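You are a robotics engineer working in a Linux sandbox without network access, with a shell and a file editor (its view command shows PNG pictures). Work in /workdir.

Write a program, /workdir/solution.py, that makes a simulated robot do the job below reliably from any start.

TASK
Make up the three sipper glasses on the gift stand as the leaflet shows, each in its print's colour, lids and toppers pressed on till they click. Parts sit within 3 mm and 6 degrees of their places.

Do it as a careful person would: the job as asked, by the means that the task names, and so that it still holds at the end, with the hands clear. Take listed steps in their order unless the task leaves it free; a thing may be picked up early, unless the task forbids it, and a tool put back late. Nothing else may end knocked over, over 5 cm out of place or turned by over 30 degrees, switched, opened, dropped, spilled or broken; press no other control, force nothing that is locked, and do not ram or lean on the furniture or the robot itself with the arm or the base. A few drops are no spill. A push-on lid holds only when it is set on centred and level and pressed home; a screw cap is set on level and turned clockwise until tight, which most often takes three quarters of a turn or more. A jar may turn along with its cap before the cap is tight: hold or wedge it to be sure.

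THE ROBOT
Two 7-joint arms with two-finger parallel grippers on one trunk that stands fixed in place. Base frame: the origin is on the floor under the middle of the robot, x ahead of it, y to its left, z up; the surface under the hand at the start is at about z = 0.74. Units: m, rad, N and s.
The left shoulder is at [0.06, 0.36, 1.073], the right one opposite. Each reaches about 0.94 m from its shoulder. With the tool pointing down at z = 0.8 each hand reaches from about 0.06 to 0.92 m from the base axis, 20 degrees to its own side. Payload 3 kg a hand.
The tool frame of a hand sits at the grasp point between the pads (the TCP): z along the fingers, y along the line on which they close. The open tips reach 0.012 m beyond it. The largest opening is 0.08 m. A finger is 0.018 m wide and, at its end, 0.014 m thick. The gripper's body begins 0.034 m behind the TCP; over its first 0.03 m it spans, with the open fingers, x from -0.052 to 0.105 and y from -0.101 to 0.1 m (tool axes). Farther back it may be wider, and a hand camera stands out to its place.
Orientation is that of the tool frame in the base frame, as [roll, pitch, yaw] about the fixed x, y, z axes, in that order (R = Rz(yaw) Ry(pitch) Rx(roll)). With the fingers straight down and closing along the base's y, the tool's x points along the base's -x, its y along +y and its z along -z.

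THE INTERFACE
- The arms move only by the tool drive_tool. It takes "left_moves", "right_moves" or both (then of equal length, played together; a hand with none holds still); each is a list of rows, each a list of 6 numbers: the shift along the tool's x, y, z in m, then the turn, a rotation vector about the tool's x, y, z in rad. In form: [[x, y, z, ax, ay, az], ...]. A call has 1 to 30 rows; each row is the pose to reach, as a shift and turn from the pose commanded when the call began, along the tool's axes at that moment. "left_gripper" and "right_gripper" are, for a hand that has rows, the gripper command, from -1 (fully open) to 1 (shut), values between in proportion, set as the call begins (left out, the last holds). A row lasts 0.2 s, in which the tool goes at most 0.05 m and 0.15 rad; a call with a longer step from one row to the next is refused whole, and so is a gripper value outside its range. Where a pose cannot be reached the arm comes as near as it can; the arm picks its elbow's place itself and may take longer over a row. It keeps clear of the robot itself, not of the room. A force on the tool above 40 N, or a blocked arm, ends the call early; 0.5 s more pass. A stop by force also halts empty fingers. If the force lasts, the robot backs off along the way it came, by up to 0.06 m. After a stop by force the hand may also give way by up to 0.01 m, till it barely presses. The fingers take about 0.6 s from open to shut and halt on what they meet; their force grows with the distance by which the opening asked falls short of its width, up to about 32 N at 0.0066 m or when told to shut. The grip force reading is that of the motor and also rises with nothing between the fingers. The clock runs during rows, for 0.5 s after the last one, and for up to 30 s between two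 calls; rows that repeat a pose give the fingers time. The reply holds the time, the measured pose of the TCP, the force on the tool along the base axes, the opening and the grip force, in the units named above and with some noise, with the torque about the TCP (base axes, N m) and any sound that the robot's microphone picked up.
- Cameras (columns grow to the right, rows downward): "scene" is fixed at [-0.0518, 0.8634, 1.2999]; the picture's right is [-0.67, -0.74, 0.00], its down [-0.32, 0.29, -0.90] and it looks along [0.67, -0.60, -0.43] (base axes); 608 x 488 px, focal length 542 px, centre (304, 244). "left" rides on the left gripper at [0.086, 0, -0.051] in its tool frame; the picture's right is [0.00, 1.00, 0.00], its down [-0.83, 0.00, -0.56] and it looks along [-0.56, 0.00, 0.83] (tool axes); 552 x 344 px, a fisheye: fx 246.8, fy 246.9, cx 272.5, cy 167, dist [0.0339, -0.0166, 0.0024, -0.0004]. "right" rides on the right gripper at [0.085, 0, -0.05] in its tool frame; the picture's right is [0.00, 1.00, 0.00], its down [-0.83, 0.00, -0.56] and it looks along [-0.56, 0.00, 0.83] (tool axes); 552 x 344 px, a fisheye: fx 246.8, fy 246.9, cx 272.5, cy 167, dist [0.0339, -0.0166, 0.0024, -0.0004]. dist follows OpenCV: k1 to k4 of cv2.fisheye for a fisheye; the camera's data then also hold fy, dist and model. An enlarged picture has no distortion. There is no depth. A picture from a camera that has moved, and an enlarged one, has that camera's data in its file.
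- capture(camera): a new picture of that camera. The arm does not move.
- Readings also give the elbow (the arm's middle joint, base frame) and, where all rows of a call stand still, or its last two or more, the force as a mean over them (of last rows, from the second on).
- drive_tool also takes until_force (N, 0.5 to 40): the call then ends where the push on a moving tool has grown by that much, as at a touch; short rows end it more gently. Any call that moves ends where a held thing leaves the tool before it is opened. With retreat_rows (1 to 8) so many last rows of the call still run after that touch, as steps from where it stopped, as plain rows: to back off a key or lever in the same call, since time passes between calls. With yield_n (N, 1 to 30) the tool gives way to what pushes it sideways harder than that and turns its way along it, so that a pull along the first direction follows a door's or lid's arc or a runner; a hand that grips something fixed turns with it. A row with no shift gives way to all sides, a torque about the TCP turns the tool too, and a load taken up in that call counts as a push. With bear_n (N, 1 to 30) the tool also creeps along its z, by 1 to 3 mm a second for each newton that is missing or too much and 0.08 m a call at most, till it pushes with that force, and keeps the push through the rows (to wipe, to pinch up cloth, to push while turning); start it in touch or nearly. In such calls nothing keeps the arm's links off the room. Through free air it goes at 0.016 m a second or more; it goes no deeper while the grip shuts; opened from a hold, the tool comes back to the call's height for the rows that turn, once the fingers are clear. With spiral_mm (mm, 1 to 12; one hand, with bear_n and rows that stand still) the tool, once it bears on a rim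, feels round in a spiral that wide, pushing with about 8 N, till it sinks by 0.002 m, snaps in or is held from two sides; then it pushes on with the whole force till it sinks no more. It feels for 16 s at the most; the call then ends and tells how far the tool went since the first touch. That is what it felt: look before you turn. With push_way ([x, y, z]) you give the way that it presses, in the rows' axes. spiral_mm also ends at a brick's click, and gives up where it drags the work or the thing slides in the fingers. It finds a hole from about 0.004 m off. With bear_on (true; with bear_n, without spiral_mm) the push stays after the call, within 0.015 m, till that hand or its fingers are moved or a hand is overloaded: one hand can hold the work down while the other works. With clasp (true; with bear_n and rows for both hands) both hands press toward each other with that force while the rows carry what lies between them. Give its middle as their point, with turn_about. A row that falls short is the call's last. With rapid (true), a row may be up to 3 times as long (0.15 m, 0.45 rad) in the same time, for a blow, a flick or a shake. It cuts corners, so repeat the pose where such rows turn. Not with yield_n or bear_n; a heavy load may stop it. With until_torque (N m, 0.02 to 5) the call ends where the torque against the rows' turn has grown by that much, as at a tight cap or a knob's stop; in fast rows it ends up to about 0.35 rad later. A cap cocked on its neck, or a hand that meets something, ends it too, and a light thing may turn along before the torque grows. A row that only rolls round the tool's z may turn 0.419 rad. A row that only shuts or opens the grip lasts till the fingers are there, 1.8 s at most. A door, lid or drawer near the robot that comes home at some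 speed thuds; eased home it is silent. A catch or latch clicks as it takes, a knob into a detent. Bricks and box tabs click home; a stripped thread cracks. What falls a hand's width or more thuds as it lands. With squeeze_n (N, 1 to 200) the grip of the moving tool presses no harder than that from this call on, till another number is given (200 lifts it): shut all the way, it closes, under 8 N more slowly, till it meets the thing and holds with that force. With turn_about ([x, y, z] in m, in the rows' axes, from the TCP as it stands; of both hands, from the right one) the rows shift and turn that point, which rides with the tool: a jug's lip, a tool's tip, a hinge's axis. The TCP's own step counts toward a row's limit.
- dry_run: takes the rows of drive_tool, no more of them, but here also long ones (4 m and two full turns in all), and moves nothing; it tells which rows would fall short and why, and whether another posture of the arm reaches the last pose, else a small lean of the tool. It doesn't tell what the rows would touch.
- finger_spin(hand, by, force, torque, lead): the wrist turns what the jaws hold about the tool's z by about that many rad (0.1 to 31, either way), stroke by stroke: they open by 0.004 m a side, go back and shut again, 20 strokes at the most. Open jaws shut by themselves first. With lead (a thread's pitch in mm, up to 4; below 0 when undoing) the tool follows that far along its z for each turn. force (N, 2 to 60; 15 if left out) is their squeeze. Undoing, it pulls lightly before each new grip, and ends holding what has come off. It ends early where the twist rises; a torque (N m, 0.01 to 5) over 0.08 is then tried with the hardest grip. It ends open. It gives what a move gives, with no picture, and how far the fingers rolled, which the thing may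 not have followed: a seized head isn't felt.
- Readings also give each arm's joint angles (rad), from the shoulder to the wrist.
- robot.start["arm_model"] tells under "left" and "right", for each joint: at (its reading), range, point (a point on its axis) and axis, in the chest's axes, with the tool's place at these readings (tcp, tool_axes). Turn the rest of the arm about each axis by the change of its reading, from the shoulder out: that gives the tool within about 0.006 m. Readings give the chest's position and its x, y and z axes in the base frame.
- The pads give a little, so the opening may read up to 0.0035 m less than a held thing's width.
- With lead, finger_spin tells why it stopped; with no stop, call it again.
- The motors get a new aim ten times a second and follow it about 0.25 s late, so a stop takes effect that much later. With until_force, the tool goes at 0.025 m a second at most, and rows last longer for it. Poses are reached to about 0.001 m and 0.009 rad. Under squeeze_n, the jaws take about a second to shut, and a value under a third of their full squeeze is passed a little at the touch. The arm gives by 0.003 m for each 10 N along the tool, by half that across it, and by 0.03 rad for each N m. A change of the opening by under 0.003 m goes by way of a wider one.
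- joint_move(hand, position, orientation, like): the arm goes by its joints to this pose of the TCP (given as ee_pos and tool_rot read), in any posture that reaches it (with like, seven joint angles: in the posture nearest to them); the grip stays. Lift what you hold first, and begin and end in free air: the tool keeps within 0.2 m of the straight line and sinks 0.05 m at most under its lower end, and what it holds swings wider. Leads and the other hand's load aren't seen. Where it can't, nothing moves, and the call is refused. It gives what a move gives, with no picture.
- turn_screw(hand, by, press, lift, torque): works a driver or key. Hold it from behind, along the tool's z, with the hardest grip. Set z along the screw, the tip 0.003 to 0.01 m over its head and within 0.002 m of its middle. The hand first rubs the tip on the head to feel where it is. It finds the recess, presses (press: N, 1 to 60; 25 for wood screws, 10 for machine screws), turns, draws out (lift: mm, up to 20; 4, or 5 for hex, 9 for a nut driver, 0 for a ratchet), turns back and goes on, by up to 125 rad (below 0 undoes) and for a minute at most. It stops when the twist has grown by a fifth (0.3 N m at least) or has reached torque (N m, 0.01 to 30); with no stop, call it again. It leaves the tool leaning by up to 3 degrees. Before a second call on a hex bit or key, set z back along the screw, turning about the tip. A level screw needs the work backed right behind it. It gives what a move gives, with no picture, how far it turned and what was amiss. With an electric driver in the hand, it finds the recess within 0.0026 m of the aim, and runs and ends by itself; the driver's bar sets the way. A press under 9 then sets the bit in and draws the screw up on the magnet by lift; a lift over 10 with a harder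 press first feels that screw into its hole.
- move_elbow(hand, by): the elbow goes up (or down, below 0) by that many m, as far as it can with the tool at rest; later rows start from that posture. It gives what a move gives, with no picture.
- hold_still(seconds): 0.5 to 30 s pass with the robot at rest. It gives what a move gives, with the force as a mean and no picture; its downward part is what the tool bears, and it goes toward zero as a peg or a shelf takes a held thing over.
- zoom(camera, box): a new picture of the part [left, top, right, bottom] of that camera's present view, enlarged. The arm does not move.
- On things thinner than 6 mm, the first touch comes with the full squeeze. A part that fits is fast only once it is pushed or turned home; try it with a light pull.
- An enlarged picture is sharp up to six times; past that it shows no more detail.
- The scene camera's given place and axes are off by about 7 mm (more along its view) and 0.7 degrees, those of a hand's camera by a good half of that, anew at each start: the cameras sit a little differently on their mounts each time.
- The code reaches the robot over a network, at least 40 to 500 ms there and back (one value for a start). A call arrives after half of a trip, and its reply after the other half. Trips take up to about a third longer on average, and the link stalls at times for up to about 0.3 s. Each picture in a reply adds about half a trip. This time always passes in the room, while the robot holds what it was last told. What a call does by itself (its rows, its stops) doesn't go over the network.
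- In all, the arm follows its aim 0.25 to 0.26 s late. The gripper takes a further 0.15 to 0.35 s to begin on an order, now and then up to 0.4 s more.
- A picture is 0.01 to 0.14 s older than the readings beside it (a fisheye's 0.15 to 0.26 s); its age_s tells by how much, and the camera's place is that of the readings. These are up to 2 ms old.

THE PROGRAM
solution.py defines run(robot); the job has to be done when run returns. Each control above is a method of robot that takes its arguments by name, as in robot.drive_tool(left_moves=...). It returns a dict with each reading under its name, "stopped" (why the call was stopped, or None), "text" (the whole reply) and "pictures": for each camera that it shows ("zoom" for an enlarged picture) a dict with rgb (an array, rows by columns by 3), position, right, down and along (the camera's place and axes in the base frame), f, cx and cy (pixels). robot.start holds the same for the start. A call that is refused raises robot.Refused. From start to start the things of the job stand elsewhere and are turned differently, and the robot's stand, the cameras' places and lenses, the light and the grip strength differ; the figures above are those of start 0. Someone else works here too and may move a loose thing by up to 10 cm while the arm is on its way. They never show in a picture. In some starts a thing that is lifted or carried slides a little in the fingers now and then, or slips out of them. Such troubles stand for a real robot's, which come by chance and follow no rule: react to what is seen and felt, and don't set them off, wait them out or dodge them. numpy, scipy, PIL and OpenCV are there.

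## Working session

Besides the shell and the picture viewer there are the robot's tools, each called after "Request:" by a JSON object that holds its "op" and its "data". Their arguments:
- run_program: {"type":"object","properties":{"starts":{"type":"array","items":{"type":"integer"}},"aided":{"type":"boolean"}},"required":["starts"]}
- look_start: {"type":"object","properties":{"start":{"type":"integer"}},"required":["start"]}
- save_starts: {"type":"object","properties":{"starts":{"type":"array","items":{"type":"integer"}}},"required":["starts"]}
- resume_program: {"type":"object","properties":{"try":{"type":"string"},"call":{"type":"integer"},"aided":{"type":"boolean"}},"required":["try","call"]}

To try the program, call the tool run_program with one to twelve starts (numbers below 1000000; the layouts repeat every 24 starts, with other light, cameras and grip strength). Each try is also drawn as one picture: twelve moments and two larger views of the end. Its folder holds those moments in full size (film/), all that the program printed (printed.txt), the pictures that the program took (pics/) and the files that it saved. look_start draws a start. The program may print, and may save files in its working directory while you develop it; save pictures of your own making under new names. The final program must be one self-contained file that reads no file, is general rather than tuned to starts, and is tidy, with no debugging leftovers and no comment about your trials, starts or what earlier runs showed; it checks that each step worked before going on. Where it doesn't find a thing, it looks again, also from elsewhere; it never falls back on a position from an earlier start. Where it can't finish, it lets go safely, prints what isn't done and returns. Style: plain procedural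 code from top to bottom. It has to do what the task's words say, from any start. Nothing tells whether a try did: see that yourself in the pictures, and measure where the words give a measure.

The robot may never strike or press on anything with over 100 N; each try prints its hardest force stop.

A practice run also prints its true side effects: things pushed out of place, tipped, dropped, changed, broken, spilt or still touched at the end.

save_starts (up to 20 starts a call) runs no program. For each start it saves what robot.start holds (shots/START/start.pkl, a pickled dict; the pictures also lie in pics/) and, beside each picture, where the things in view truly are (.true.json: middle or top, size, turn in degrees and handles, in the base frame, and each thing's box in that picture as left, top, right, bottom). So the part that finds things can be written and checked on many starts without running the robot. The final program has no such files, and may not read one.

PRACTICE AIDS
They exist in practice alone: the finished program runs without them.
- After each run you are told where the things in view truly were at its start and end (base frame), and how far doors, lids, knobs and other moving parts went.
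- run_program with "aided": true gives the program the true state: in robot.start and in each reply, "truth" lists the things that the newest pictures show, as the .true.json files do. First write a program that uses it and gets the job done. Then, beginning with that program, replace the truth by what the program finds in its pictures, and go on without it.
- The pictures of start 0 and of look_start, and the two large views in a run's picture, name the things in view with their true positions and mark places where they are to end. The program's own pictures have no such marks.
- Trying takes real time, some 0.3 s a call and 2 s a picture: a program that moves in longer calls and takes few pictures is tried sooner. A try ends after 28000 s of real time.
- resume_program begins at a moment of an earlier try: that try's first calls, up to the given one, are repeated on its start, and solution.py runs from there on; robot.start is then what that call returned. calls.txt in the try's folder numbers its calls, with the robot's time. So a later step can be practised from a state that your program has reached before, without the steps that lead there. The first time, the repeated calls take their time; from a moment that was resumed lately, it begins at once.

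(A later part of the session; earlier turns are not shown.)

```bash
cd /workdir && cat dev/p4.py
```

```text
# ------------------------------------------------------------------ planning the moves

# For each kind: the height on its axis where it is gripped, the band that the pads may touch, its width.
GRIPS = {"boot": (0.011, (-0.010, 0.0105), 0.0574), "glass": (0.029, (-0.036, 0.043), 0.0498),
         "lid": (0.0075, (-0.002, 0.0089), 0.053), "straw": (0.056, (-0.066, 0.065), 0.0081),
         "topper": (0.005, (0.0017, 0.0084), 0.026)}
# What each kind is set on, in the leaflet's order, and how deep a part goes into or over each of these.
SEATS = {"boot": "stand", "glass": "boot", "lid": "glass", "straw": "lid", "topper": "straw"}
DEPTHS = {"stand": 0.0066, "boot": 0.019, "glass": 0.007, "lid": 0.0904, "straw": 0.010, "holder": 0.030}
# The tilts (degrees) at which each kind may be let go on the table, each with the tilt that it settles to.
RELEASES = {"boot": {0: 0, 20: 0, 40: 0, 90: 90, 105: 90, 180: 180}, "glass": {0: 0, 90: 90, 180: 180},
            "lid": {0: 0, 20: 0, 40: 0, 90: 90, 100: 90, 180: 180}, "straw": {90: 90},
            "topper": {0: 0, 20: 0, 72: 72, 92: 72, 110: 72, 180: 180}}
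PITCHES = sorted(range(-170, 181, 10), key=abs)
STAND = ("stand", None)
ORDER = list(itertools.product(SEATS, COLOURS))
FOREARM = np.array([[[0, 0.3], [-0.06, 0.06], [0, 0]]])  # the flat core of the forearm, from the wrist on
SPARE = 0.011  # how much wider than a part the fingers open
MARGINAL = 100  # the cost of a pose that will do if need be, but that no plan may count on


def others(*keys):
    return [part for key, part in state["things"].items() if key not in keys]


def obstacles(*keys):
    """Points on all that is known to stand on the table, these things left out."""
    return np.vstack([state["leaflet"]] + [surface(part) for part in others(*keys)])


def seated(key, below, support):
    """The part as it is to sit on that support."""
    kind, colour = key
    mouth = support["p"] + support["R"] @ [POCKETS[colour] * (kind == "boot"), 0, SHAPES[below[0]][:, 5].max()]
    middle = mouth + UP * (half_height(kind) - DEPTHS[below[0]])
    along = turn(UP * heading(state["things"][STAND]["R"][:, 0]))
    return dict(thing(kind, colour, middle, along), on=below, mouth=mouth, yaw_step=60 if kind == "topper" else 15)


def home(key):
    """The part as it is to sit in the finished set."""
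    below = STAND if key[0] == "boot" else (SEATS[key[0]], key[1])
    return seated(key, below, state["things"][below] if below in state["done"] | {STAND} else home(below))


def carried(pose, held):
    """A part that is given in the tool frame, in the base frame."""
    return dict(held, p=pose[0] + pose[1] @ held["p"], R=pose[1] @ held["R"])


def in_hand(pose, part):
    return dict(part, p=(part["p"] - pose[0]) @ pose[1], R=pose[1].T @ part["R"])


def box_distances(pose, boxes, points):
    q = np.float32((points - pose[0]) @ pose[1])
    q = q[((q > boxes[..., 0].min(0) - 0.09) & (q < boxes[..., 1].max(0) + 0.09)).all(1)][:, None]
    outside = np.maximum(np.maximum(np.float32(boxes[..., 0]) - q, q - np.float32(boxes[..., 1])), 0)
    return np.sqrt((outside * outside).sum(-1).min(0, initial=1))


def room(hand, pose, gap, points):
    """How far the fingers, and the rest of the hand and the forearm, stay from the points and the furniture."""
    distances = box_distances(pose, hand_boxes(gap), points)
    joint = wrist(hand, *pose)
    forearm = box_distances((joint, forearm_axes(hand, *pose)), FOREARM, points)[0] - 0.052
    corners = hand_corners(pose, gap)[6:].reshape(-1, 3)
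    _, far, right, left = state["table"]
    return distances[:6].min(), min(distances[6:].min(), forearm, (corners[:, 2] - ground(corners)).min(),
                                    far + 0.02 - corners[:, 0].max(), corners[:, 1].min() - right + 0.025,
                                    joint[1] - right - 0.04, left + 0.12 - corners[:, 1].max())


def pose_cost(hand, pose, gap, points):
    """How awkward and tight a pose is; infinite where it is out of reach or hits something."""
    p, R = pose
    if R[2, 2] > -0.33 or not reaches(hand, p, R):
        return np.inf
    fingers, body = room(hand, pose, gap, points)
    if fingers < 0.0005 or body < 0.002:
        return np.inf
    return (3 * max(0, 1 - fingers / 0.008) + 3 * max(0, 1 - body / 0.025) + (angle(R[:, 2], -UP) / 50) ** 2
            + 0.15 * (wrist_turn(hand, p, R) + 0.3) ** 2 + 20 * max(0, abs(stretch(hand, p, R) - 0.475) - 0.195)
            + 4 * max(0, -SIDE[hand] * p[1]) + 3 * sum(is_near(pose, tried, 0.02, 20) for tried in state["failed"])
            + MARGINAL * (R[2, 2] > -0.45 or fingers < 0.0015 or body < 0.006))


def cheapest(hand, options, bound):
    """Of (cost, pose) pairs under the bound, the cheapest one that the arm can take."""
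    ranked = sorted((option for option in options if option[0] < bound), key=lambda option: option[0])
    return next((option for option in ranked[:6] if can_take(hand, option[1])), (np.inf, None))


def grip_places(hand, part, R):
    """Places for the tool on the part's axis, and a little short of it if the arm is stretched."""
    height = GRIPS[part["kind"]][0]
    long_side_down = part["kind"] in ("glass", "straw") and abs(part["R"][2, 2]) < 0.7
    for share in (1, 0.5, 0, -0.5, -1) if long_side_down else (1,):
        p = part["p"] + share * height * part["R"][:, 2]
        inward = R @ unit((shoulder(hand) - p) @ R * [1, 0, 1])
        for short in {np.clip(1.2 * (stretch(hand, p, R) - ARM_REACH + spare), 0, 0.02) for spare in (0.001, 0.008)}:
            yield 3 * (share < 1) + abs(share) * (share < 1), p + short * inward


def grip_poses(hand, part, pitch):
    """Tool poses that hold the part at this pitch to its axis, with the fingertips just clear of the ground."""
    _, band, width = GRIPS[part["kind"]]
    axis, petals = part["R"][:, 2], part["kind"] == "topper"
    frame = part["R"] if petals else turn(shortest_turn(UP, axis)) @ turn(UP * heading(axis))
    touched = part["p"] + np.linspace(*band, 40)[:, None] * axis
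    foot = part["p"][2] - drop(part["kind"], part["R"])
    for yaw in range(0, 360, 30 if petals else 10):
        R = frame @ tool(np.radians(yaw), pitch)
        if R[2, 2] > -0.55 or abs(R[2, 1]) > 0.42:
            continue
        for cost, p in grip_places(hand, part, R):
            corners = hand_corners((p, R), width + SPARE)[:6]
            floor = foot + (foot < (TABLE + MAT) / 2) * (ground(corners) - TABLE)
            pose = raised((p, R), max(0, (floor + 0.0015 - corners[..., 2]).max()))
            x, _, z = ((touched - pose[0]) @ R).T
            purchase = np.minimum(0.009 - abs(x), 0.009 - abs(z - 0.003)).max()
            if purchase > 0.0018 - 0.09 * width:
                yield cost + 500 * max(0, 0.005 - purchase) + 2 * abs(R[2, 1]) + 1.5 * (petals and yaw % 60 > 0), pose


def put_poses(held, goal):
    """Tool poses that bring the held part to the goal's place and tilt, at each yaw that the goal allows."""
    way = shortest_turn(UP, FINGERS_DOWN @ held["R"][:, 2])
    base = turn(unit(way) * np.radians(tilt(goal)) - way) @ FINGERS_DOWN
    pointer = 2 if 45 < tilt(goal) < 135 else 0
    first = heading(goal["R"][:, pointer]) - heading(base @ held["R"][:, pointer])
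    for yaw in range(0, 360, goal["yaw_step"]):
        R = turn(UP * (first + np.radians(yaw))) @ base
        yield goal["p"] - R @ held["p"], R


def best_put(hand, held, goal, points, bound=np.inf):
    gap = GRIPS[held["kind"]][2] + SPARE
    floor = goal["p"][2] - drop(goal["kind"], goal["R"]) - 0.005
    return cheapest(hand, [(pose_cost(hand, pose, gap, points) + MARGINAL * (stretch(hand, *pose) > 0.708), pose)
                           for pose in put_poses(held, goal)
                           if pose[1][2, 2] < -0.33 and hand_corners(pose, gap)[:6, :, 2].min() > floor], bound)


def lying(key, spot, lean, yaw=0.0):
    """The part on the ground at this spot, leaning by so many degrees toward the yaw."""
    R = turn(UP * yaw) @ turn([0, np.radians(lean), 0])
    return dict(thing(*key, np.r_[spot[:2], ground(spot) + drop(key[0], R)], R), yaw_step=15)


def free_spots(key, points):
    """Level spots of the table with room around them, for either hand and for both."""
    spots = CELLS[::5, ::5][on_table(CELLS[::5, ::5], 0.06)]
    spots = spots[np.ptp(ground(spots[:, None] + 0.05 * circle(16)), axis=1) == 0]
    tall = np.vstack([points[points[:, 2] > MAT + 0.03]] + [surface(home(("lid", name))) for name in COLOURS])
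    size = max(radius(key[0]), half_height(key[0]))
    free, wide = (KDTree(cloud[:, :2]).query(spots[:, :2])[0] - size for cloud in (points, tall))
    target = home(key)["p"]
    merit = np.minimum(free, 0.05) + np.minimum(wide, 0.13) - 0.05 * np.linalg.norm(spots - target, axis=1)
    chosen = []
    for hands in (HANDS, HANDS[:1], HANDS[1:]) * 2:
        good = np.all([free > 0.012] + [np.linalg.norm(spots - spot, axis=1) > 0.08 for spot in chosen]
                      + [abs(np.linalg.norm((spots - shoulder(hand))[:, :2], axis=1) - 0.56) < 0.16 for hand in hands], 0)
        if good.any() and any(np.linalg.norm(target - shoulder(hand)) < 0.88 for hand in hands):
            chosen.append(spots[good][merit[good].argmax()])
    return chosen


def rests(key, points):
    """Free places where the part can be set down for a better grip, each with what the detour costs."""
    places = []
    for name, holder in state["things"].items():
        if key[0] == "straw" and name[0] == "holder" and all(
                np.linalg.norm((part["p"] - holder["p"])[:2]) > 0.018 for part in others(name)):
            places.append((5, seated(key, name, holder)))
    for rank, spot in enumerate(free_spots(key, points)):
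        for lean, settled in RELEASES[key[0]].items():
            no_gain = settled > max(45, tilt(state["things"][key]) - 45)
            places.append((5 + rank / 4 + settled / 15 + abs(lean - settled) / 10 + MARGINAL * no_gain,
                           dict(lying(key, spot, lean), settled=settled)))
    return places


def moves(part, goals, hands, points):
    """Ever better ways to take the part to one of the goals: a hand, a grip and a pose to put it down."""
    gap, bound = GRIPS[part["kind"]][2] + SPARE, MARGINAL
    for pitch, hand in itertools.product(PITCHES, hands):
        detours = [detour + (pitch / 17) ** 2 * ("on" in goal and tilt(part) < 45) for detour, goal in goals]
        cost, pose = cheapest(hand, [(cost + pose_cost(hand, pose, gap, points), pose)
                                     for cost, pose in grip_poses(hand, part, pitch)], bound - min(detours, default=0))
        for detour, (_, goal) in zip(detours, goals):
            if cost + detour < bound:
                put_cost, put = best_put(hand, in_hand(pose, part), goal, points, bound - cost - detour)
                if put:
                    bound = cost + detour + put_cost
                    yield dict(key=(part["kind"], part["colour"]), hand=hand, pose=pose, goal=goal, put=put)


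def can_move(key, hands):
    points = obstacles(key)
    return any(moves(state["things"][key], [(0, rest) for _, rest in rests(key, points)], hands, points))


def plan(key, early, hands):
    """The best move that gets the part on; failing that, one to a spot from where there is such a move."""
    part, points = state["things"][key], obstacles(key)
    places = rests(key, points)
    onward = [(0, home(key))] * (not early) + [place for place in places if place[0] < MARGINAL]
    jobs = list(moves(part, onward, hands, points))
    if not jobs and can_move(key, hands):
        alike = [rest for _, rest in places if "on" not in rest and abs(tilt(rest) - rest["settled"]) < 1
                 and abs(tilt(rest) - tilt(part)) < 45]
        for rest, yaw in itertools.product(alike, np.radians([0, 45, -45, 90, -90, 180] if tilt(part) < 135 else [0])):
            rest = dict(rest, R=turn(UP * yaw) @ rest["R"], yaw_step=360 if tilt(part) < 135 else 15)
            if any(moves(rest, onward, HANDS, points)) and (jobs := list(moves(part, [(0, rest)], hands, points))):
                break
    return jobs[-1] if jobs else None


def boxed_in(key):
    """Whether the part would be out of reach once those before it stand in their places."""
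    now = state["things"]
    state["things"] = {**now, **{earlier: home(earlier) for earlier in ORDER[:ORDER.index(key)]}}
    free = can_move(key, HANDS)
    state["things"] = now
    return not free


def is_free(hand, pose, gap, points, held=None, margin=0.015):
    """Whether the hand and what it holds keep this margin at the pose."""
    if held:
        skin = surface(held)
        if box_distances(pose, np.array([[skin.min(0), skin.max(0)]]).transpose(0, 2, 1), points)[0] < margin:
            return False
        if (pose[0] + skin @ pose[1].T)[:, 2].min() < MAT + margin:
            return False
    return pose[0][2] > MAT + 0.015 + margin and min(room(hand, pose, gap, points)) > margin


def lifted(hand, pose, gap, points, held=None, margin=0.015):
    """The pose, raised until it is free."""
    while pose[0][2] < 1.1 and not is_free(hand, pose, gap, points, held, margin):
        pose = raised(pose, 0.004)
    return pose


def travel(hand, goal, gap=None, held=None):
    """Up as far as needed, across and down to the goal. True on arrival."""
    start = measured(hand)
    points = obstacles(held and (held["kind"], held["colour"]))
    inner = state["table"][2] + 0.11
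    height = max(min(start[0][2], HIGH), goal[0][2])
    while True:
        way = [within_reach(hand, np.r_[p[0], max(p[1], limit), height], R)
               for (p, R), limit in ((start, -1), (start, inner), (goal, inner), (goal, -1))]
        if height > HIGH or all(is_free(hand, within_reach(hand, *pose), max(gap or 0, finger_gap(hand)), points, held)
                                for pose in way[:1] + poses_through(hand, way, 0.015)):
            break
        height += 0.012
    if not move(hand, way, gap):
        return False
    raise_elbow(hand)
    return is_near(measured(hand), goal, 0.002, 1) or move(hand, [goal])
```

```bash
cd /workdir && cat dev/p5.py
```

```text
# ------------------------------------------------------------------ looking around

SURVEY = {"left": (0.12, 0.36, 0.58), "right": (-0.05, -0.27)}
# Yaw and pitch (degrees), height of the tool and the target's place in the picture (degrees right, down).
MOUNT_VIEWS = [(-80, 0, 0.93, 0, 5), (-40, 0, 0.93, 28, -25), (-20, -15, 0.95, 0, 0), (0, 20, 1.08, 0, 0),
               (0, 28, 0.93, 0, 5), (40, 0, 0.93, -28, -25), (40, 0, 1.08, 25, -15), (80, 0, 0.93, 0, 5)]


def survey(shift):
    """Wide pictures of the whole table from above."""
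    pictures = []
    for hand in HANDS:
        park(other_hand(hand))
        rise(hand, gap=0)
        for x, pitch, ys in ((0.68 - shift, 3, SURVEY[hand]), (0.5 - shift, 15, SURVEY[hand][::-1])):
            for y in ys:
                move(hand, [(np.array([x, y - SIDE[hand] * shift, HIGH]), tool(0, pitch))])
                raise_elbow(hand)
                pictures.append(develop(zoom(hand, [142, 0, 402, 260])))
    return pictures


def leanings(hand, p, R):
    """The orientation, leaning ever farther so as to reach out to a far point or back to a near one."""
    outward = (p - shoulder(hand)) * [1, 1, 0]
    across = np.cross(unit(outward), UP) * np.sign(np.linalg.norm(outward) - 0.5)
    return [turn(across * lean) @ R for lean in np.radians(range(0, 50, 8))]


def go_to_view(hand, poses, gap, margin):
    """Take the first of the poses that the arm can get to, raised as far as it needs room. True if there is one."""
    points = obstacles()
    for pose in poses:
        pose = lifted(hand, pose, gap, points, margin=margin)
        if (reaches(hand, *pose) and is_free(hand, pose, gap, points) and can_take(hand, pose)
                and travel(hand, pose, gap)):
            return True
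    return False


def measure_mount(hand, target):
    """Find how the camera sits on the hand, from views of one lid or boot. True if they agree."""
    park(other_hand(hand))
    offset, axes = state["mount"][hand]
    sightings = []
    for yaw, pitch, height, right, down in MOUNT_VIEWS:
        poses = []
        for R in leanings(hand, target["p"], tool(heading(target["p"] - shoulder(hand)) + np.radians(yaw), pitch)):
            way = R @ axes @ np.r_[np.tan(np.radians([right, down])), 1]
            poses.append((target["p"] + way * (height + (R @ offset)[2] - target["p"][2]) / way[2] - R @ offset, R))
        if go_to_view(hand, poses, 0, 0.03):
            picture = develop(zoom_on(hand, target["p"], 0.055))
            part = best_match([picture], [target], grid(0.026, 0.0015), [6, 6, 6, 5, 5, 5])
            part = fit([picture], part, [20, 20, 20, 5, 5, 5])
            if part["score"] > 0.5:
                place, view = camera(picture)
                sightings.append((picture, (part["p"] - place) @ view))

    def misfit(x):
        state["mount_error"][hand] = x[:6]
        rows = [x[:3] / 0.006, x[3:6] / 0.01, (x[8:] - target["p"][2]) / 0.01]
        for picture, q in sightings:
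            place, view = camera(picture)
            miss = (x[6:] - place) @ view - q
            along = miss @ unit(q)
            rows += [(miss - along * unit(q)) / 0.0002, [along / 0.003]]
        return np.concatenate(rows)

    result = least_squares(misfit, np.r_[np.zeros(6), target["p"]], loss="soft_l1", x_scale=1e-3)
    agreed = len(sightings) >= 7 and np.percentile(abs(misfit(result.x)), 90) < 3
    state["mount_error"][hand] = result.x[:6] * agreed
    return agreed


def measure_mounts():
    """Measure the cameras' mounts that are still unknown, on the handiest targets first. True if one was."""
    targets = [part for part in others() if part["kind"] in ("lid", "boot") and part["score"] > FOUND]
    unknown = [hand for hand in HANDS if not state["mount_error"][hand].any()]
    return any([any(measure_mount(hand, target) for target in sorted(targets, key=lambda part: (
        np.linalg.norm(part["p"][:2] - [0.52, 0.2 * SIDE[hand]]) + tilt(part) / 200))[:4]) for hand in unknown])


def near_views(hand, part, R, distance, side):
    """Tool poses over the part and to either side of it, the side toward the table's middle first."""
    middle = part["p"] + UP * GRIPS[part["kind"]][0] * abs(part["R"][2, 2])
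    side = np.copysign(side, R[1, 1] * (middle[1] - 0.1))
    return [(middle + UP * distance / 2 - leaning @ [0, sign * side, distance / 2], leaning)
            for leaning in leanings(hand, middle, R) for sign in (1, -1)]


def end_views(hand, glass, way):
    """Tool poses from which the camera looks at one end of a lying glass."""
    eye = glass["p"] + 0.14 * way * unit(glass["R"][:, 2] * [1, 1, 0]) + 0.125 * UP
    turns = [R for yaw in np.radians(range(0, 360, 20)) for R in leanings(hand, eye, tool(yaw))]
    poses = [(eye - R @ state["mount"][hand][0], R) for R in turns]
    poses = [pose for pose in poses if (abs(fisheye_pixels(hand, pose, glass["p"]) - [276, 150]) < [170, 75]).all()]
    return sorted(poses, key=lambda pose: angle(pose[1][:, 2], -UP) / 15 + abs(wrist_turn(hand, *pose) + 0.5))


def look_at(hand, part, poses):
    """A picture of the part from the first of the poses that the arm can get to."""
    go_to_view(hand, poses, max(GRIPS[part["kind"]][2] + SPARE, 0.04), 0.015)
    return develop(zoom_on(hand, surface(part)[::9], 0.022))


def track(pictures, part, guesses, shifts, doubt, known, frame=np.eye(3)):
    """The part near where it is expected, or from the wider guesses if that fits clearly better."""
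    near = best_match(pictures, [part], grid(0.002, 0.001), doubt, known, frame)
    far = best_match(pictures, guesses, shifts, doubt, known, frame)
    return far if far["score"] > 1.15 * near["score"] else near


def either_way_up(pictures, part, known):
    """The best match near the part's pose or that pose turned over."""
    kind, known = part["kind"], around(part, known)
    rolls = np.radians(range(0, 60, 10) if kind == "topper" else [0])
    matches = [best_match(pictures, [dict(guess, R=guess["R"] @ turn(UP * roll)) for roll in rolls],
                          cube(0.006, 0.0015), [3, 3, 3, 5, 5, 5], known) for guess in (part, flipped(part))]
    # A glass's base passes for its mouth far more easily than its mouth for its base.
    best = max(matches, key=lambda match: match["score"] * (1 - 0.06 * match["R"][2, 2] * (kind == "glass")))
    if kind == "straw" and straw_paint(pictures, best, BAND, known) > straw_paint(pictures, best, -BAND, known):
        return flipped(best)
    return best


def examine(hand, part, R, known):
    """Look at a part from two sides. Gives it as measured (or None) and the pictures."""
    park(other_hand(hand))
    kind, doubt = part["kind"], [3, 3, 3, 5, 5, 5]
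    if kind == "glass" and abs(part["R"][2, 2]) < 0.7:
        views = [end_views(hand, part, way) for way in (1, -1)]
    else:
        views = [near_views(hand, part, R, distance, side) for distance, side in ((0.11, 0.07), (0.07, 0))]
    pictures = [look_at(hand, part, poses) for poses in views]
    best = either_way_up(pictures, part, known)
    if best["score"] < SURE[kind]:
        nearby = [other for other in find(pictures, kind, part["colour"], known)
                  if kind != "glass" or np.linalg.norm(other["p"] - part["p"]) < 0.02]
        best = min([best] + [either_way_up(pictures, other, known) for other in nearby[:1]], key=by_score)
    best = dict(fit(pictures, best, doubt, around(best, known)), score=best["score"])
    still = fit(pictures[-1:], best, [0.5] * 6, around(best, known))["score"] > FOUND
    return (best if best["score"] > FOUND and still else None), pictures


def note(key, part):
    """Keep a part's pose in mind; a straw that stands on the table does so in a holder."""
    state["things"][key] = part
    foot = part["p"] - UP * half_height("straw")
    if key[0] == "straw" and abs(part["R"][2, 2]) > 0.99 and foot[2] < MAT + 0.006:
        state["things"]["holder", key[1]] = thing("holder", None, foot + UP * half_height("holder"))


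def follow_stand(pictures):
    """If the stand has been moved, find it again and move what is on it along."""
    things = state["things"]
    stand, load = things[STAND], [things[key] for key in state["done"]]
    guesses = [dict(stand, R=turn(UP * yaw) @ stand["R"]) for yaw in np.radians(range(-30, 31, 2))]
    now = track(views_of(pictures, stand), stand, guesses, grid(0.11, 0.002), [3, 3, 0.1, 0.01, 0.01, 2], load)
    if not is_near((now["p"], now["R"]), (stand["p"], stand["R"]), 0.005, 2):
        for key in state["done"] | {STAND}:
            things[key] = carried((now["p"], now["R"]), in_hand((stand["p"], stand["R"]), things[key]))


def find_painted(pictures):
    """Find the furniture, the stand and the coloured parts that are not on it yet."""
    things, done = state["things"], state["done"]
    state["leaflet"] = np.zeros((0, 3))
    state["table"] = find_table(pictures)
    state["leaflet"] = find_leaflet(pictures)
    loose = [key for key in itertools.product(("lid", "boot", "straw", "topper"), COLOURS) if key not in done]
    for key in loose + [STAND] * (not done):
        things.pop(key, None)
    if done:
        follow_stand(pictures)
    elif stand := find_stand(pictures):
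        things[STAND] = stand
    for key in loose:
        known = [part for part in others() if part["kind"] != "glass" or "on" in part]
        for part in find(pictures, *key, known)[:1]:
            note(key, part)


def identify_glasses(pictures, colours):
    """Find the glasses of these colours and tell them apart by the colours of their prints."""
    things = state["things"]
    hints = [hint for hint in find(pictures, "glass", None, others()) if hint["score"] > 0.8 * FOUND]
    glasses, evidence = [], []
    things.update({("hint", i): hint for i, hint in enumerate(hints)})
    for hint in hints:
        if len(glasses) == len(colours) or any(np.linalg.norm(hint["p"] - glass["p"]) < 0.045 for glass in glasses):
            continue
        hand = min(HANDS, key=lambda hand: np.linalg.norm(hint["p"] - shoulder(hand)))
        known = [part for key, part in things.items() if key[0] != "hint"] + glasses
        glass, views = examine(hand, hint, tool(heading(hint["p"] - shoulder(hand))), known)
        marks = glass and sum(print_marks(view, glass) for view in views)
        if glass and (glass["score"] > 0.52 or marks.max() > 150):
            glasses.append(glass)
            evidence.append(marks)
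    for key in [key for key in things if key[0] == "hint"]:
        del things[key]
    if len(glasses) == len(colours):
        order = max(itertools.permutations(colours), key=lambda order: sum(
            np.log(marks[COLOURS.index(colour)] + 30) for marks, colour in zip(evidence, order)))
        things.update({("glass", colour): dict(glass, colour=colour) for glass, colour in zip(glasses, order)})


def find_glasses(pictures):
    """Check that the known loose glasses are where they were, and look for the others."""
    things = state["things"]
    for key in [key for key in things if key[0] == "glass" and key not in state["done"]]:
        seen = best_match(views_of(pictures, things[key]), [things[key]], cube(0.003, 0.0015), [2] * 6)
        if seen["score"] < 0.7 * things[key]["score"]:
            del things[key]
    missing = [colour for colour in COLOURS if ("glass", colour) not in things]
    if missing:
        identify_glasses(pictures, missing)


def all_found():
    return all(key in state["things"] for key in ORDER + [STAND])


def look_around():
    """Survey the table and take stock, from other places again if something is missing. True if nothing is."""
    for shift in (0, 0.06, 0.12, 0.03):
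        pictures = survey(shift)
        find_painted(pictures)
        if measure_mounts():
            find_painted(pictures)
        state["mats"] = find_mats(pictures, others())
        find_glasses(pictures)
        if all_found():
            return True
    return False


# ------------------------------------------------------------------ handling a part

def holds(job):
    return abs(finger_gap(job["hand"]) - GRIPS[job["key"][0]][2] + 0.001) < 0.0035


def let_go(job):
    """Open the fingers and rise straight off the part."""
    set_fingers(job["hand"], GRIPS[job["key"][0]][2] + SPARE)
    move(job["hand"], [raised(measured(job["hand"]), 0.035)])


def approach(key, early):
    """Choose a hand for the part, measure the part with that hand's camera and plan the job. None if that fails."""
    hands = list(HANDS)
    while hands:
        park(*HANDS)
        job = plan(key, early, hands)
        part = job and examine(job["hand"], state["things"][key], job["pose"][1], others(key))[0]
        if part is None:
            del state["things"][key]
            return None
        note(key, part)
        hands.remove(job["hand"])
        job = plan(key, early, [job["hand"]])
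        if job:
            return job
    return None


def grip(job):
    """Come down on the part and shut the fingers. True if they hold it; the job then tells how."""
    hand, pose, part = job["hand"], job["pose"], state["things"][job["key"]]
    gap = GRIPS[part["kind"]][2] + SPARE
    above = raised(pose, surface(part)[:, 2].max() - hand_corners(pose, gap)[:6, :, 2].min() + 0.008)
    if not (travel(hand, above, gap) and move(hand, [above])):
        return False
    if lower(hand, measured(hand)[0][2] - pose[0][2], 3):
        move(hand, [raised(measured(hand), 0.001)])
    if measured(hand)[0][2] < pose[0][2] + 0.004:
        set_fingers(hand, 0)
    held = job["held"] = in_hand(measured(hand), part)
    held["p"][1] = 0
    held["R"] = turn(shortest_turn(held["R"][:, 2], held["R"][:, 2] * [1, 0, 1])) @ held["R"]
    return holds(job)


def check_grip(job, also=()):
    """Measure how the part sits in the fingers now. Gives the picture with the part left out."""
    held, pose = job["held"], measured(job["hand"])
    part = carried(pose, held)
    picture = develop(zoom_on(job["hand"], np.vstack([surface(part)[::9], *also]), 0.008))
    rolls = np.radians([0, -20, 20] if held["kind"] == "topper" else [0])
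    swings = np.radians(np.arange(-24, 25, 2 if held["kind"] in ("straw", "glass") else 6))
    guesses = [carried((pose[0], pose[1] @ turn([0, swing, 0])), dict(held, R=held["R"] @ turn(UP * roll)))
               for swing in swings for roll in rolls]
    shifts = grid(0.008, 0.001)[:, [0, 2, 1]] * [held["kind"] != "straw", 1, 1]
    doubt = [0.4 if held["kind"] == "straw" else 1.5, 0.7, 2, 1.5, 3, 6]
    alike = [other for other in others(job["key"]) if other["colour"] == held["colour"] and other["kind"] != "glass"]
    part = track([picture], part, guesses, shifts @ pose[1].T, doubt, around(part, alike), pose[1])
    if part["score"] > HINT:
        job["held"] = in_hand(pose, part)
    return blanked(picture, cover(picture, surface(part), 0.001))


def set_down(job):
    """Stand or lay the held part on a free spot of the table. True if it got there."""
    hand, key = job["hand"], job["key"]
    for height in (0.03, 0.016):
        pose = best_put(hand, job["held"], job["goal"], obstacles(key))[1]
        if not (pose and travel(hand, raised(pose, height), held=job["held"]) and holds(job)):
            return False
        check_grip(job)
    lower(hand, 0.021, 2.5)
    part = carried(measured(hand), job["held"])
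    state["things"][key] = lying(key, part["p"], job["goal"]["settled"], heading(part["R"][:, 2]))
    return holds(job)


def find_support(pictures, below, key):
    """The support as the pictures show it, or None."""
    support = state["things"][below]
    doubt = [3, 3, 2, 0.2, 0.2, 1] if below == STAND else [3, 3, 2, 1, 1, 0.1]
    support = track(pictures, support, [support], cube(0.008, 0.001), doubt, around(support, others(below, key)))
    return support if support["score"] > 0.8 * FOUND else None


def push_in(job):
    """Lower the held part into its seat, and press a lid or topper till it clicks. True if it got there."""
    hand, held, goal = job["hand"], job["held"], job["goal"]

    def short():
        return carried(measured(hand), held)["p"][2] - goal["p"][2]

    line_up(hand, held["p"] - half_height(held["kind"]) * held["R"][:, 2], goal["mouth"])
    state["heard"] = ""
    touched = lower(hand, short() + 0.006, 3)
    if held["kind"] not in ("lid", "topper"):
        return touched and abs(short()) < 0.0035
    if "snap" not in state["heard"] and short() < DEPTHS[goal["on"][0]] - 0.002:
        lower(hand, short() + 0.008, 15)
    return "snap" in state["heard"]


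def insert(job):
    """Line the held part up over its support by eye and push it in. True if it went all the way."""
    hand, key, below, things = job["hand"], job["key"], job["goal"]["on"], state["things"]
    pictures = []
    for attempt in range(10):
        held, points = job["held"], obstacles(key)
        pose = best_put(hand, held, job["goal"], points)[1]
        if pose is None:
            return False
        over = raised(pose, DEPTHS[below[0]] + 0.006)
        if attempt == 0:
            views = [lifted(hand, (over[0] + over[1] @ [-0.03, side, 0], over[1]), finger_gap(hand), points, held)
                     for side in (0.035, -0.035)]
            view = min(views, key=lambda view: view[0][2] + stretch(hand, *view) / 10)
            arrived = travel(hand, within_reach(hand, *view), held=held)
        elif attempt == 1 or not is_near(measured(hand), over, 0.15, 9):
            arrived = travel(hand, over, held=held)
        else:
            arrived = move(hand, [raised(measured(hand), max(0, over[0][2] - measured(hand)[0][2])), over])
        if not (arrived and holds(job)):
            return False
        pictures = pictures[:1] + [check_grip(job, [job["goal"]["mouth"] + 0.03 * circle(8)])]
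        support = find_support(pictures, below, key)
        if support is None:
            return False
        things[below] = support
        job["goal"] = seated(key, below, support)
        if attempt > 0 and tilt(carried(measured(hand), job["held"])) < 2 and push_in(job):
            things[key] = job["goal"]
            return holds(job)
    return False


def deliver(job):
    return insert(job) if "on" in job["goal"] else set_down(job)


def put_aside(job):
    """Set a part that did not get to its place, and is still held, down where it does no harm."""
    for _, job["goal"] in sorted(rests(job["key"], obstacles(job["key"])), key=lambda rest: rest[0]):
        if not holds(job) or deliver(job):
            return
    lower(job["hand"], measured(job["hand"])[0][2] - TABLE, 2.5)


def sits_right(job):
    """Look whether the part that was just let go sits on its place."""
    hand, key, goal = job["hand"], job["key"], job["goal"]

    def at_home(part):
        return part and part["score"] > FOUND and np.linalg.norm(part["p"] - goal["p"]) < 0.003 and tilt(part) < 5

    move(hand, [raised(measured(hand), 0.02)])
    picture = develop(zoom_on(hand, surface(goal)[::9], 0.015))
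    seen = track([picture], goal, [goal], grid(0.008, 0.001), [2, 2, 1, 3, 3, 3], around(goal, others(key)))
    if not at_home(seen):
        seen = examine(hand, goal, measured(hand)[1], others(key))[0]
    state["things"][key] = seen or goal
    return at_home(seen)


def bring(key, early=False):
    """Take one part to its place, or if it is early for that, to a free spot. True when it is there."""
    state["failed"] = []
    for _ in range(8):
        job = state["job"] = approach(key, early)
        if job:
            gripped = grip(job)
            arrived = gripped and deliver(job)
            if gripped and not arrived:
                put_aside(job)
            let_go(job)
            if arrived and (early or job["goal"].get("on") == home(key)["on"] and sits_right(job)):
                return True
            if arrived:
                continue
            state["failed"].append(job["put"] if gripped else job["pose"])
        if not look_around():
            return False
    return False


def make_up_glasses():
    """The leaflet's steps in their order; a part that a step would box in is moved out of the way before it."""
    for number, key in enumerate(ORDER):
        if key[1] == COLOURS[0]:
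            for later in ORDER[number + 1:]:
                park(*HANDS)
                if boxed_in(later) and not bring(later, early=True) and not all_found():
                    return
        if not bring(key):
            return
        state["done"].add(key)


def run(machine):
    begin(machine)
    state.update(things={}, done=set(), failed=[], job=None, mats=np.zeros(CELLS.shape[:2]))
    try:
        if look_around():
            make_up_glasses()
    except robot.Refused as refusal:
        print(f"The robot refused a call: {refusal}")
        if state["job"] and "held" in state["job"]:
            put_aside(state["job"])
            let_go(state["job"])
    park(*HANDS)
    for kind, colour in ORDER:
        if (kind, colour) not in state["done"]:
            print(f"Not done: the {colour} {kind} is not in its place.")
```

```bash
cd /workdir && cat dev/dbg.py; cat mk; cat an; cat dev/rp.py; cat dev/evdrop.py
```

```text
# ---- development wrappers
import time as _time, pickle as _pickle, traceback as _tb
np.set_printoptions(precision=4, suppress=True, linewidth=200)
_D = dict(n=0, t0=_time.time(), truth=[], log=[], k=0, out=open('log.txt', 'w'))
_KIND = {'glass boot': 'boot', 'sipper lid': 'lid', 'straw topper': 'topper', 'straw': 'straw', 'sipper glass': 'glass', 'gift stand': 'stand'}
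def _p(*a):
    print('%4d %4d' % (_time.time() - _D['t0'], state['reply'].get('clock', 0)), *a, file=_D['out'], flush=True)
def _truth(part):
    c = [t for t in _D['truth'] if [v for k, v in _KIND.items() if t['name'].endswith(k)][:1] == [part['kind']] and (part['kind'] in ('glass', 'stand') or t['name'].startswith(part['colour']))]
    return min(c, key=lambda t: np.linalg.norm(t['centre'] - part['p'])) if c else None
def _err(part):
    if part is None: return 'None'
    t = _truth(part)
    s = '%s %s sc%d tilt%.1f' % ((part['colour'] or '-')[:3], part['kind'], 100 * part.get('score', 0), tilt(part))
    return s + (' err%s/%d' % (((part['p'] - t['centre'] - UP * .003 * (part['kind'] == 'stand')) * 1000).round(1), t['tilt']) if t else ' at %s' % part['p'].round(3))
def _save(tag, pictures, parts, known=()):
    ims = []
    for pic in pictures:
        im = np.clip(pic['rgb'] * 1.25, 0, 255).astype(np.uint8)
        for part in parts:
            if part:
                for u in outline(pic, part, known)[1]: cv2.circle(im, (int(u[0] * 8), int(u[1] * 8)), 6, (0, 255, 0), -1, cv2.LINE_AA, 3)
        ims.append(cv2.resize(im, (552, 552)))
    _D['k'] += 1
    cv2.imwrite('d%03d_%s.jpg' % (_D['k'], tag), np.hstack(ims)[..., ::-1])
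    return 'd%03d' % _D['k']
def _light(x):
    if isinstance(x, dict) and 'rgb' in x: return {k: v for k, v in x.items() if k in ('position', 'axes', 'f', 'cx', 'cy', 'hand', 'pose', 'gap', 'n', 'truth')}
    if isinstance(x, (list, tuple)): return type(x)(map(_light, x))
    return x
def _snap(tag, *a):
    _D['log'].append((tag, _D['k'] + 1, _pickle.dumps((_light(a), {k: state[k] for k in ('things', 'done', 'mount_error', 'table') if k in state}))))
def _wrap(name):
    def deco(f):
        g = globals()[name]
        globals()[name] = lambda *a, **k: f(g, *a, **k)
    return deco
def _watch(truth):
    cur = _D.get('key')
    for t in truth:
        if 'glass' == t['name'].split()[-1] or 'centre' not in t: continue
        old = _D.setdefault('seen', {}).get(t['name'])
        twins = sum(u['name'] == t['name'] for u in truth) > 1 or 'holder' in t['name']
        if old is not None and not twins and np.linalg.norm(np.subtract(old['centre'], t['centre'])) > 0.004:
            mine = any(t['name'].startswith(k[1]) and t['name'].endswith(k[0]) for k in _D.get('touched', []))
            if not mine: _p('!! TRUTH moved', t['name'], old['centre'], '>', t['centre'], t['tilt'])
        _D['seen'][t['name']] = t
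class _Rob:
    def __init__(s, r): s.r = r; s.start = r.start; s.Refused = r.Refused
    def __getattr__(s, n):
        def call(**k):
            try: r = getattr(s.r, n)(**k)
            except s.Refused as e: _p('!! refused', n, str(e)[:150]); raise
            if n == 'zoom': _D['truth'] = r.get('truth', []); _watch(_D['truth'])
            if isinstance(r, dict) and 'right_elbow' in r:
                for h in HANDS:
                    q = np.array(r[h + '_joint angles']); e = r[h + '_elbow']
                    if h == 'right' and e[1] < -0.47 or abs(q[2]) > 1.2:
                        if _D.get('elb', -99) < r['clock'] - 15: _p('!  elbow', n, h, e, q.round(1), r[h + '_ee_pos'])
                        _D['elb'] = r['clock']
            if n in ('move_elbow', 'joint_move'): _D[n] = _D.get(n, 0) + 1
            if 'leant' in r.get('text', '') if isinstance(r, dict) else 0: _p('!! leant', r['text'][r['text'].index('leant') - 30:][:90])
            if n in ('move_elbow', 'joint_move') and r['stopped']: _p('!!', n, r['stopped'][:120])
            if n == 'dry_run': _D['dry'] = _D.get('dry', 0) + 1
            if n == 'drive_tool' and (r['stopped'] and 'as was asked' not in r['stopped'] or r.get('heard', 'snap') != 'snap'): _p('!! drive:', (r['stopped'] or '')[:160], r.get('heard', ''))
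            return r
        return call
@_wrap('zoom')
def _(g, *a):
    pic = g(*a); pic['n'] = _D['n']; pic['truth'] = _D['truth']; _D['n'] += 1; _D['log'].append(('pic', pic['n'], _light(pic))); return pic
@_wrap('move')
def _(g, hand, way, *a, **k):
    r = g(hand, way, *a, **k)
    if not r: _p('!! move failed', hand, way[-1][0].round(3), measured(hand)[0].round(3), 'gap', finger_gap(hand), state['reply']['text'][:0])
    return r
@_wrap('go_to_view')
def _(g, *a):
    r = g(*a)
    if not r: _p('!! no view')
    return r
_ls = least_squares
def least_squares(f, x, **k):
    r = _ls(f, x, **k); _D['res'] = abs(f(r.x)); _D['x'] = r.x; return r
@_wrap('measure_mount')
def _(g, hand, target):
    r = g(hand, target); e = _D['x']
    _p('mount' if r else '!! mount', hand, r, (e[:3] * 1000).round(1), np.degrees(e[3:6]).round(2), 'n', (len(_D['res']) - 7) // 4, 'res', np.percentile(_D['res'], [50, 90, 100]).round(1), _err(dict(target, p=e[6:])), target['p'].round(2)); return r
@_wrap('find_painted')
def _(g, pictures):
    _snap('stock', pictures); g(pictures)
@_wrap('find_glasses')
def _(g, pictures):
    _snap('glasses', pictures); g(pictures); miss = [k for k in ORDER if k not in state['things']]
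    _p('!! stock' if miss or _D.get('key') else 'stock', np.array(state['table']), 'missing', miss, ' '.join('%s%s:%d%s' % (k[0][0], (k[1] or '-')[:2], 100 * v.get('score', 0), '/%d' % tilt(v) if tilt(v) > 8 else '') for k, v in state['things'].items() if k not in state['done'] and k[0] != 'holder'))
@_wrap('print_marks')
def _(g, *a):
    r = g(*a); _p('   marks', r.round()); return r
@_wrap('examine')
def _(g, hand, part, R, known):
    r = g(hand, part, R, known); _snap('examine', r[1], part, known, r[0]); far = r[0] is None or np.linalg.norm(r[0]['p'] - part['p']) > 0.008
    _p('!! examine' if far else '  examine', hand, _err(r[0]), 'moved %.1f' % (1000 * np.linalg.norm(r[0]['p'] - part['p'])) if r[0] else '', _save('examine', r[1], [r[0] or part], around(part, known))); return r
def _desc(h, P):
    return '%d/%d' % (np.degrees(wrist_turn(h, *P)), angle(P[1][:, 2], -UP) * np.sign(P[1][2, 0]))
@_wrap('approach')
def _(g, key, early):
    _D['key'] = key; _p('PICK', key, 'early' * early); _snap('pick', key); job = g(key, early)
    if not job: _p('!! no job', key)
    return job
@_wrap('grip')
def _(g, job):
    _D.setdefault('touched', []).append(job['key']); _snap('job', job); r = g(job); h = job['hand']
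    _p('  picked' if r else '!! pick failed', job['key'], h, _desc(h, job['pose']), '>', _desc(h, job['put']), job['goal'].get('on', 'rest%d' % tilt(job['goal'])), 'gap', finger_gap(h), 'off', ((measured(h)[0] - job['pose'][0]) * 1000).round(1), 'held', (job['held']['p'] * 1000).round(1) if 'held' in job else '')
    return r
@_wrap('check_grip')
def _(g, job, *a):
    held = job['held']; pic = g(job, *a); new = job['held']; _snap('grip', pic, held, new); part = carried(measured(job['hand']), new)
    odd = new is held or np.linalg.norm(new['p'] - held['p']) > 0.003 or angle(new['R'][:, 2], held['R'][:, 2]) > 3
    _p('!! grip' if odd else '  grip', _err(part), 'shift', ((new['p'] - held['p']) * 1000).round(1), 'turn %.1f' % angle(new['R'][:, 2], held['R'][:, 2]), _save('grip', [dict(pic, clear=pic['clear'] * 0 + 1)], [part])); return pic
@_wrap('find_support')
def _(g, pictures, below, key):
    old = state['things'][below]; _snap('support', pictures, below, key); r = g(pictures, below, key)
    _p('  support' if r and np.linalg.norm(r['p'] - old['p']) < 0.005 else '!! support', _err(r), 'shift', ((r['p'] - old['p']) * 1000).round(1) if r else '', _save('support', pictures, [r or old], around(old, others(below, key)))); return r
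@_wrap('push_in')
def _(g, job):
    r = g(job); c = carried(measured(job['hand']), job['held'])
    _p('  PUSH' if r else '!! PUSH', job['key'], r, ((c['p'] - job['goal']['p']) * 1000).round(1), state['heard'], state['reply'][job['hand'] + '_ft_force']); return r
@_wrap('set_down')
def _(g, job):
    r = g(job); c = carried(measured(job['hand']), job['held']); _p('!  set down', job['key'], r, 'tilt', int(tilt(job['goal'])), ((c['p'] - job['goal']['p']) * 1000).round(1)); return r
@_wrap('put_aside')
def _(g, job):
    _p('!! put aside', job['key'], 'holds', holds(job)); _snap('aside', job); g(job)
@_wrap('sits_right')
def _(g, job):
    r = g(job); new = state['things'][job['key']]
    _p('  sits' if r else '!! sits', bool(r), _err(new), 'off', ((new['p'] - job['goal']['p']) * 1000).round(1)); return r
@_wrap('run')
def _(g, machine):
    try: g(_Rob(machine))
    except Exception: print(_tb.format_exc()[-700:]); _p('!!', _tb.format_exc())
    _p('!  END', len(state['done']), 'pics', _D['n'], 'dry', _D.get('dry'), 'elbow', _D.get('move_elbow'), 'jm', _D.get('joint_move'), 'MB', __import__('resource').getrusage(0).ru_maxrss // 1024)
    _pickle.dump(dict(log=_D['log'], state={k: v for k, v in state.items() if k not in ('reply',)}), open('log.pkl', 'wb'))
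#!/bin/bash
# ./mk [dbg]  builds solution.py
cd /workdir
python3 - "$@" <<'P'
import sys
parts=['p1','p2','p3','p4','p5']+sys.argv[1:]
open('solution.py','w').write('\n\n'.join(open(f'dev/{p}.py').read().strip('\n')+'\n' for p in parts))
P
python3 -m py_compile solution.py && wc -l solution.py; rm -rf __pycache__
#!/bin/bash
# ./an RUN START [max lines]  anomalies of a try
grep -a -E '^ *[0-9]+ +[0-9]+ (!|mount)' runs/$1_start$2/log.txt | sed -E "s/[(),']//g; s/ +/ /g; s/^ //" | cut -d' ' -f2- | cut -c1-${W:-150} | head -${3:-40}
"""replay helper: r=Run('015_start2'); tag,args=r.snap(51)"""
from dv import *
from PIL import Image
class Run:
    def __init__(s,name,g=None):
        s.g=g or lib('p1','p2','p3','p4','p5'); s.dir=f'/workdir/runs/{name}/'
        d=pickle.load(open(s.dir+'log.pkl','rb')); s.log=d['log']; s.state=d['state']
        s.files=sorted(glob.glob(s.dir+'pics/*zoom*.png'),key=lambda f:int(os.path.basename(f).split('_')[0]))
        s.g['state'].clear(); s.g['state'].update(s.state); s.g['state'].setdefault('failed',[])
        s.g['can_take']=lambda *a:True
    def pic(s,p):
        return s.g['develop'](dict(p,rgb=np.array(Image.open(s.files[p['n']]).convert('RGB'))))
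    def full(s,x):
        if isinstance(x,dict) and 'axes' in x and 'n' in x: return s.pic(x)
        if isinstance(x,(list,tuple)): return type(x)(map(s.full,x))
        return x
    def snaps(s,tag): return [e for e in s.log if e[0]==tag]
    def use(s,e):
        a,st=pickle.loads(e[2]); s.g['state'].update(st); return s.full(a)
    def snap(s,tag,k): return s.use([e for e in s.log if e[0]==tag and e[1]==k][-1])
"""offline planner test: ./py dev/evdrop.py full|drop SEED N"""
from rp import *
RUNS={0:'016_start0',1:'019_start1',2:'016_start26',3:'016_start3',4:'016_start28',5:'019_start5',6:'016_start6',7:'019_start7',8:'019_start8',9:'019_start9',10:'016_start10',11:'016_start11'}
g=lib('p1','p2','p3','p4','p5'); g['can_take']=lambda *a:True; globals().update({k:v for k,v in g.items() if k not in('state',)}); state=g['state']
def load(s):
    r=Run(RUNS[s],g); a,st=pickle.loads(r.snaps('pick')[0][2]); state.update(st); state['failed']=[]; state['done']=set(); return state['things']
def desc(h,P): return '%s%d/%d'%(h[0],np.degrees(wrist_turn(h,*P)),angle(P[1][:,2],-UP)*np.sign(P[1][2,0]))
def chain(key):
    T=state['things']; o=[]
    for n in range(5):
        job=plan(key,False,HANDS)
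        if job is None: return False,o+['NONE']
        h=job['hand']; fin=job['goal'].get('on')==home(key)['on']
        put=carried(job['put'],in_hand(job['pose'],T[key]))
        o.append(desc(h,job['pose'])+'>'+desc(h,job['put'])[1:]+('' if fin else ' R%d%s'%(tilt(job['goal']),'h'*('on' in job['goal']))))
        if fin: T[key]=job['goal']; return True,o
        if 'settled' in job['goal']: put=lying(key,put['p'],job['goal']['settled'],heading(put['R'][:,2]))
        T[key]=put
    return False,o+['LOOP']
if sys.argv[1]=='full':
  for s in map(int,sys.argv[2:]):
    T=load(s); out=[]; t0=time.time()
    for number,key in enumerate(ORDER):
        if key[1]=='purple':
            for k in ORDER[number+1:]:
                if boxed_in(k):
                    job=plan(k,True,HANDS); out.append(f'early {k[0]} {k[1][:2]} '+('ok' if job else 'NONE'))
                    if job: T[k]=carried(job['put'],in_hand(job['pose'],T[k]))
        t=tilt(T[key]); ok,o=chain(key)
        if not ok or len(o)>1: out.append(f'{key[0]} {key[1][:2]} t{t:.0f} '+' '.join(o))
        T[key]=home(key); state['done'].add(key)
    print(s,int(time.time()-t0),'s |',' | '.join(out),flush=True)
else:
  rng=np.random.default_rng(int(sys.argv[2])); tot={}
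  for i in range(int(sys.argv[3])):
    s=rng.integers(12); T=load(s); n=rng.integers(15); key=ORDER[n]
    for k in ORDER[:n]: T[k]=home(k); state['done'].add(k)
    src=T[key]['p']; dst=home(key)['p']; pts=obstacles(key); tree=KDTree(pts[:,:2])
    for _ in range(200):
        p=src+rng.uniform(.1,1)*(dst-src)+rng.normal(0,.05,3)
        lean=rng.choice({'straw':[90],'glass':[0,90,90],'topper':[0,180,72,162,18],'lid':[0,180],'boot':[0,180,90]}[key[0]])
        R=turn(UP*rng.uniform(0,6.3))@turn([0,np.radians(lean),0])@turn(UP*rng.uniform(0,6.3))
        part=thing(*key,p,R); part['p'][2]=ground(surface(part)).max()+drop(key[0],R)
        if tree.query(surface(part)[:,:2])[0].min()>.005 and on_table(part['p'],.02): break
    T[key]=part; t0=time.time(); ok,o=chain(key); tot.setdefault(key[0],[]).append((ok,len(o)))
    if not ok or len(o)>3 or time.time()-t0>40: print(i,'L%d'%s,key,lean,part['p'].round(2),'ax',R[:2,2].round(1),'gap %.0f'%(1000*tree.query(surface(part)[:,:2])[0].min()),' '.join(o),int(time.time()-t0),flush=True)
  print({k:'%d/%d %.1f'%(sum(a for a,_ in v),len(v),np.mean([b for _,b in v])) for k,v in tot.items()})
```

```bash
cd /workdir && ./mk dbg && python3 dev/lint.py; (./py dev/evdrop.py full 0 1 2 3 4 5 > /tmp/f1.txt 2>&1 &) ; timeout 550 ./py dev/evdrop.py full 6 7 8 9 10 11; cat /tmp/f1.txt
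```

```text
1765 solution.py
unused {'run'}
unused local park {None}
unused local find_stand {'row'}
long [1069] lines 1623
6 22 s | 
7 17 s | topper pi t4 r-10/-19>7/-19 R0 l0/0>-25/0 | topper ye t1 r-3/0>-22/0 R0 l-3/-9>-19/-9
8 17 s | early topper ye ok | boot pu t2 l-196/38>81/40 R0 l-15/0>-28/0
9 27 s | glass ye t90 l68/0>35/0 R90 r37/35>-16/-59
10 17 s | topper pu t179 r-86/-19>-151/49 R110 r28/21>-18/-50
11 20 s | 
0 18 s | 
1 16 s | early topper pu ok | topper pi t2 r-12/-18>-17/-19 R0 l-38/0>-20/0
2 14 s | 
3 18 s | lid ye t1 r-22/0>-13/0 R0 l-13/0>-13/0 | straw ye t0 r-16/0>-14/0 R0h l-18/-9>-22/-10 | topper pi t1 r-72/1>-22/0 R0 l-9/0>0/0
4 16 s | 
5 21 s | glass pu t90 l-4/22>45/9 R90 l42/41>63/-49
```

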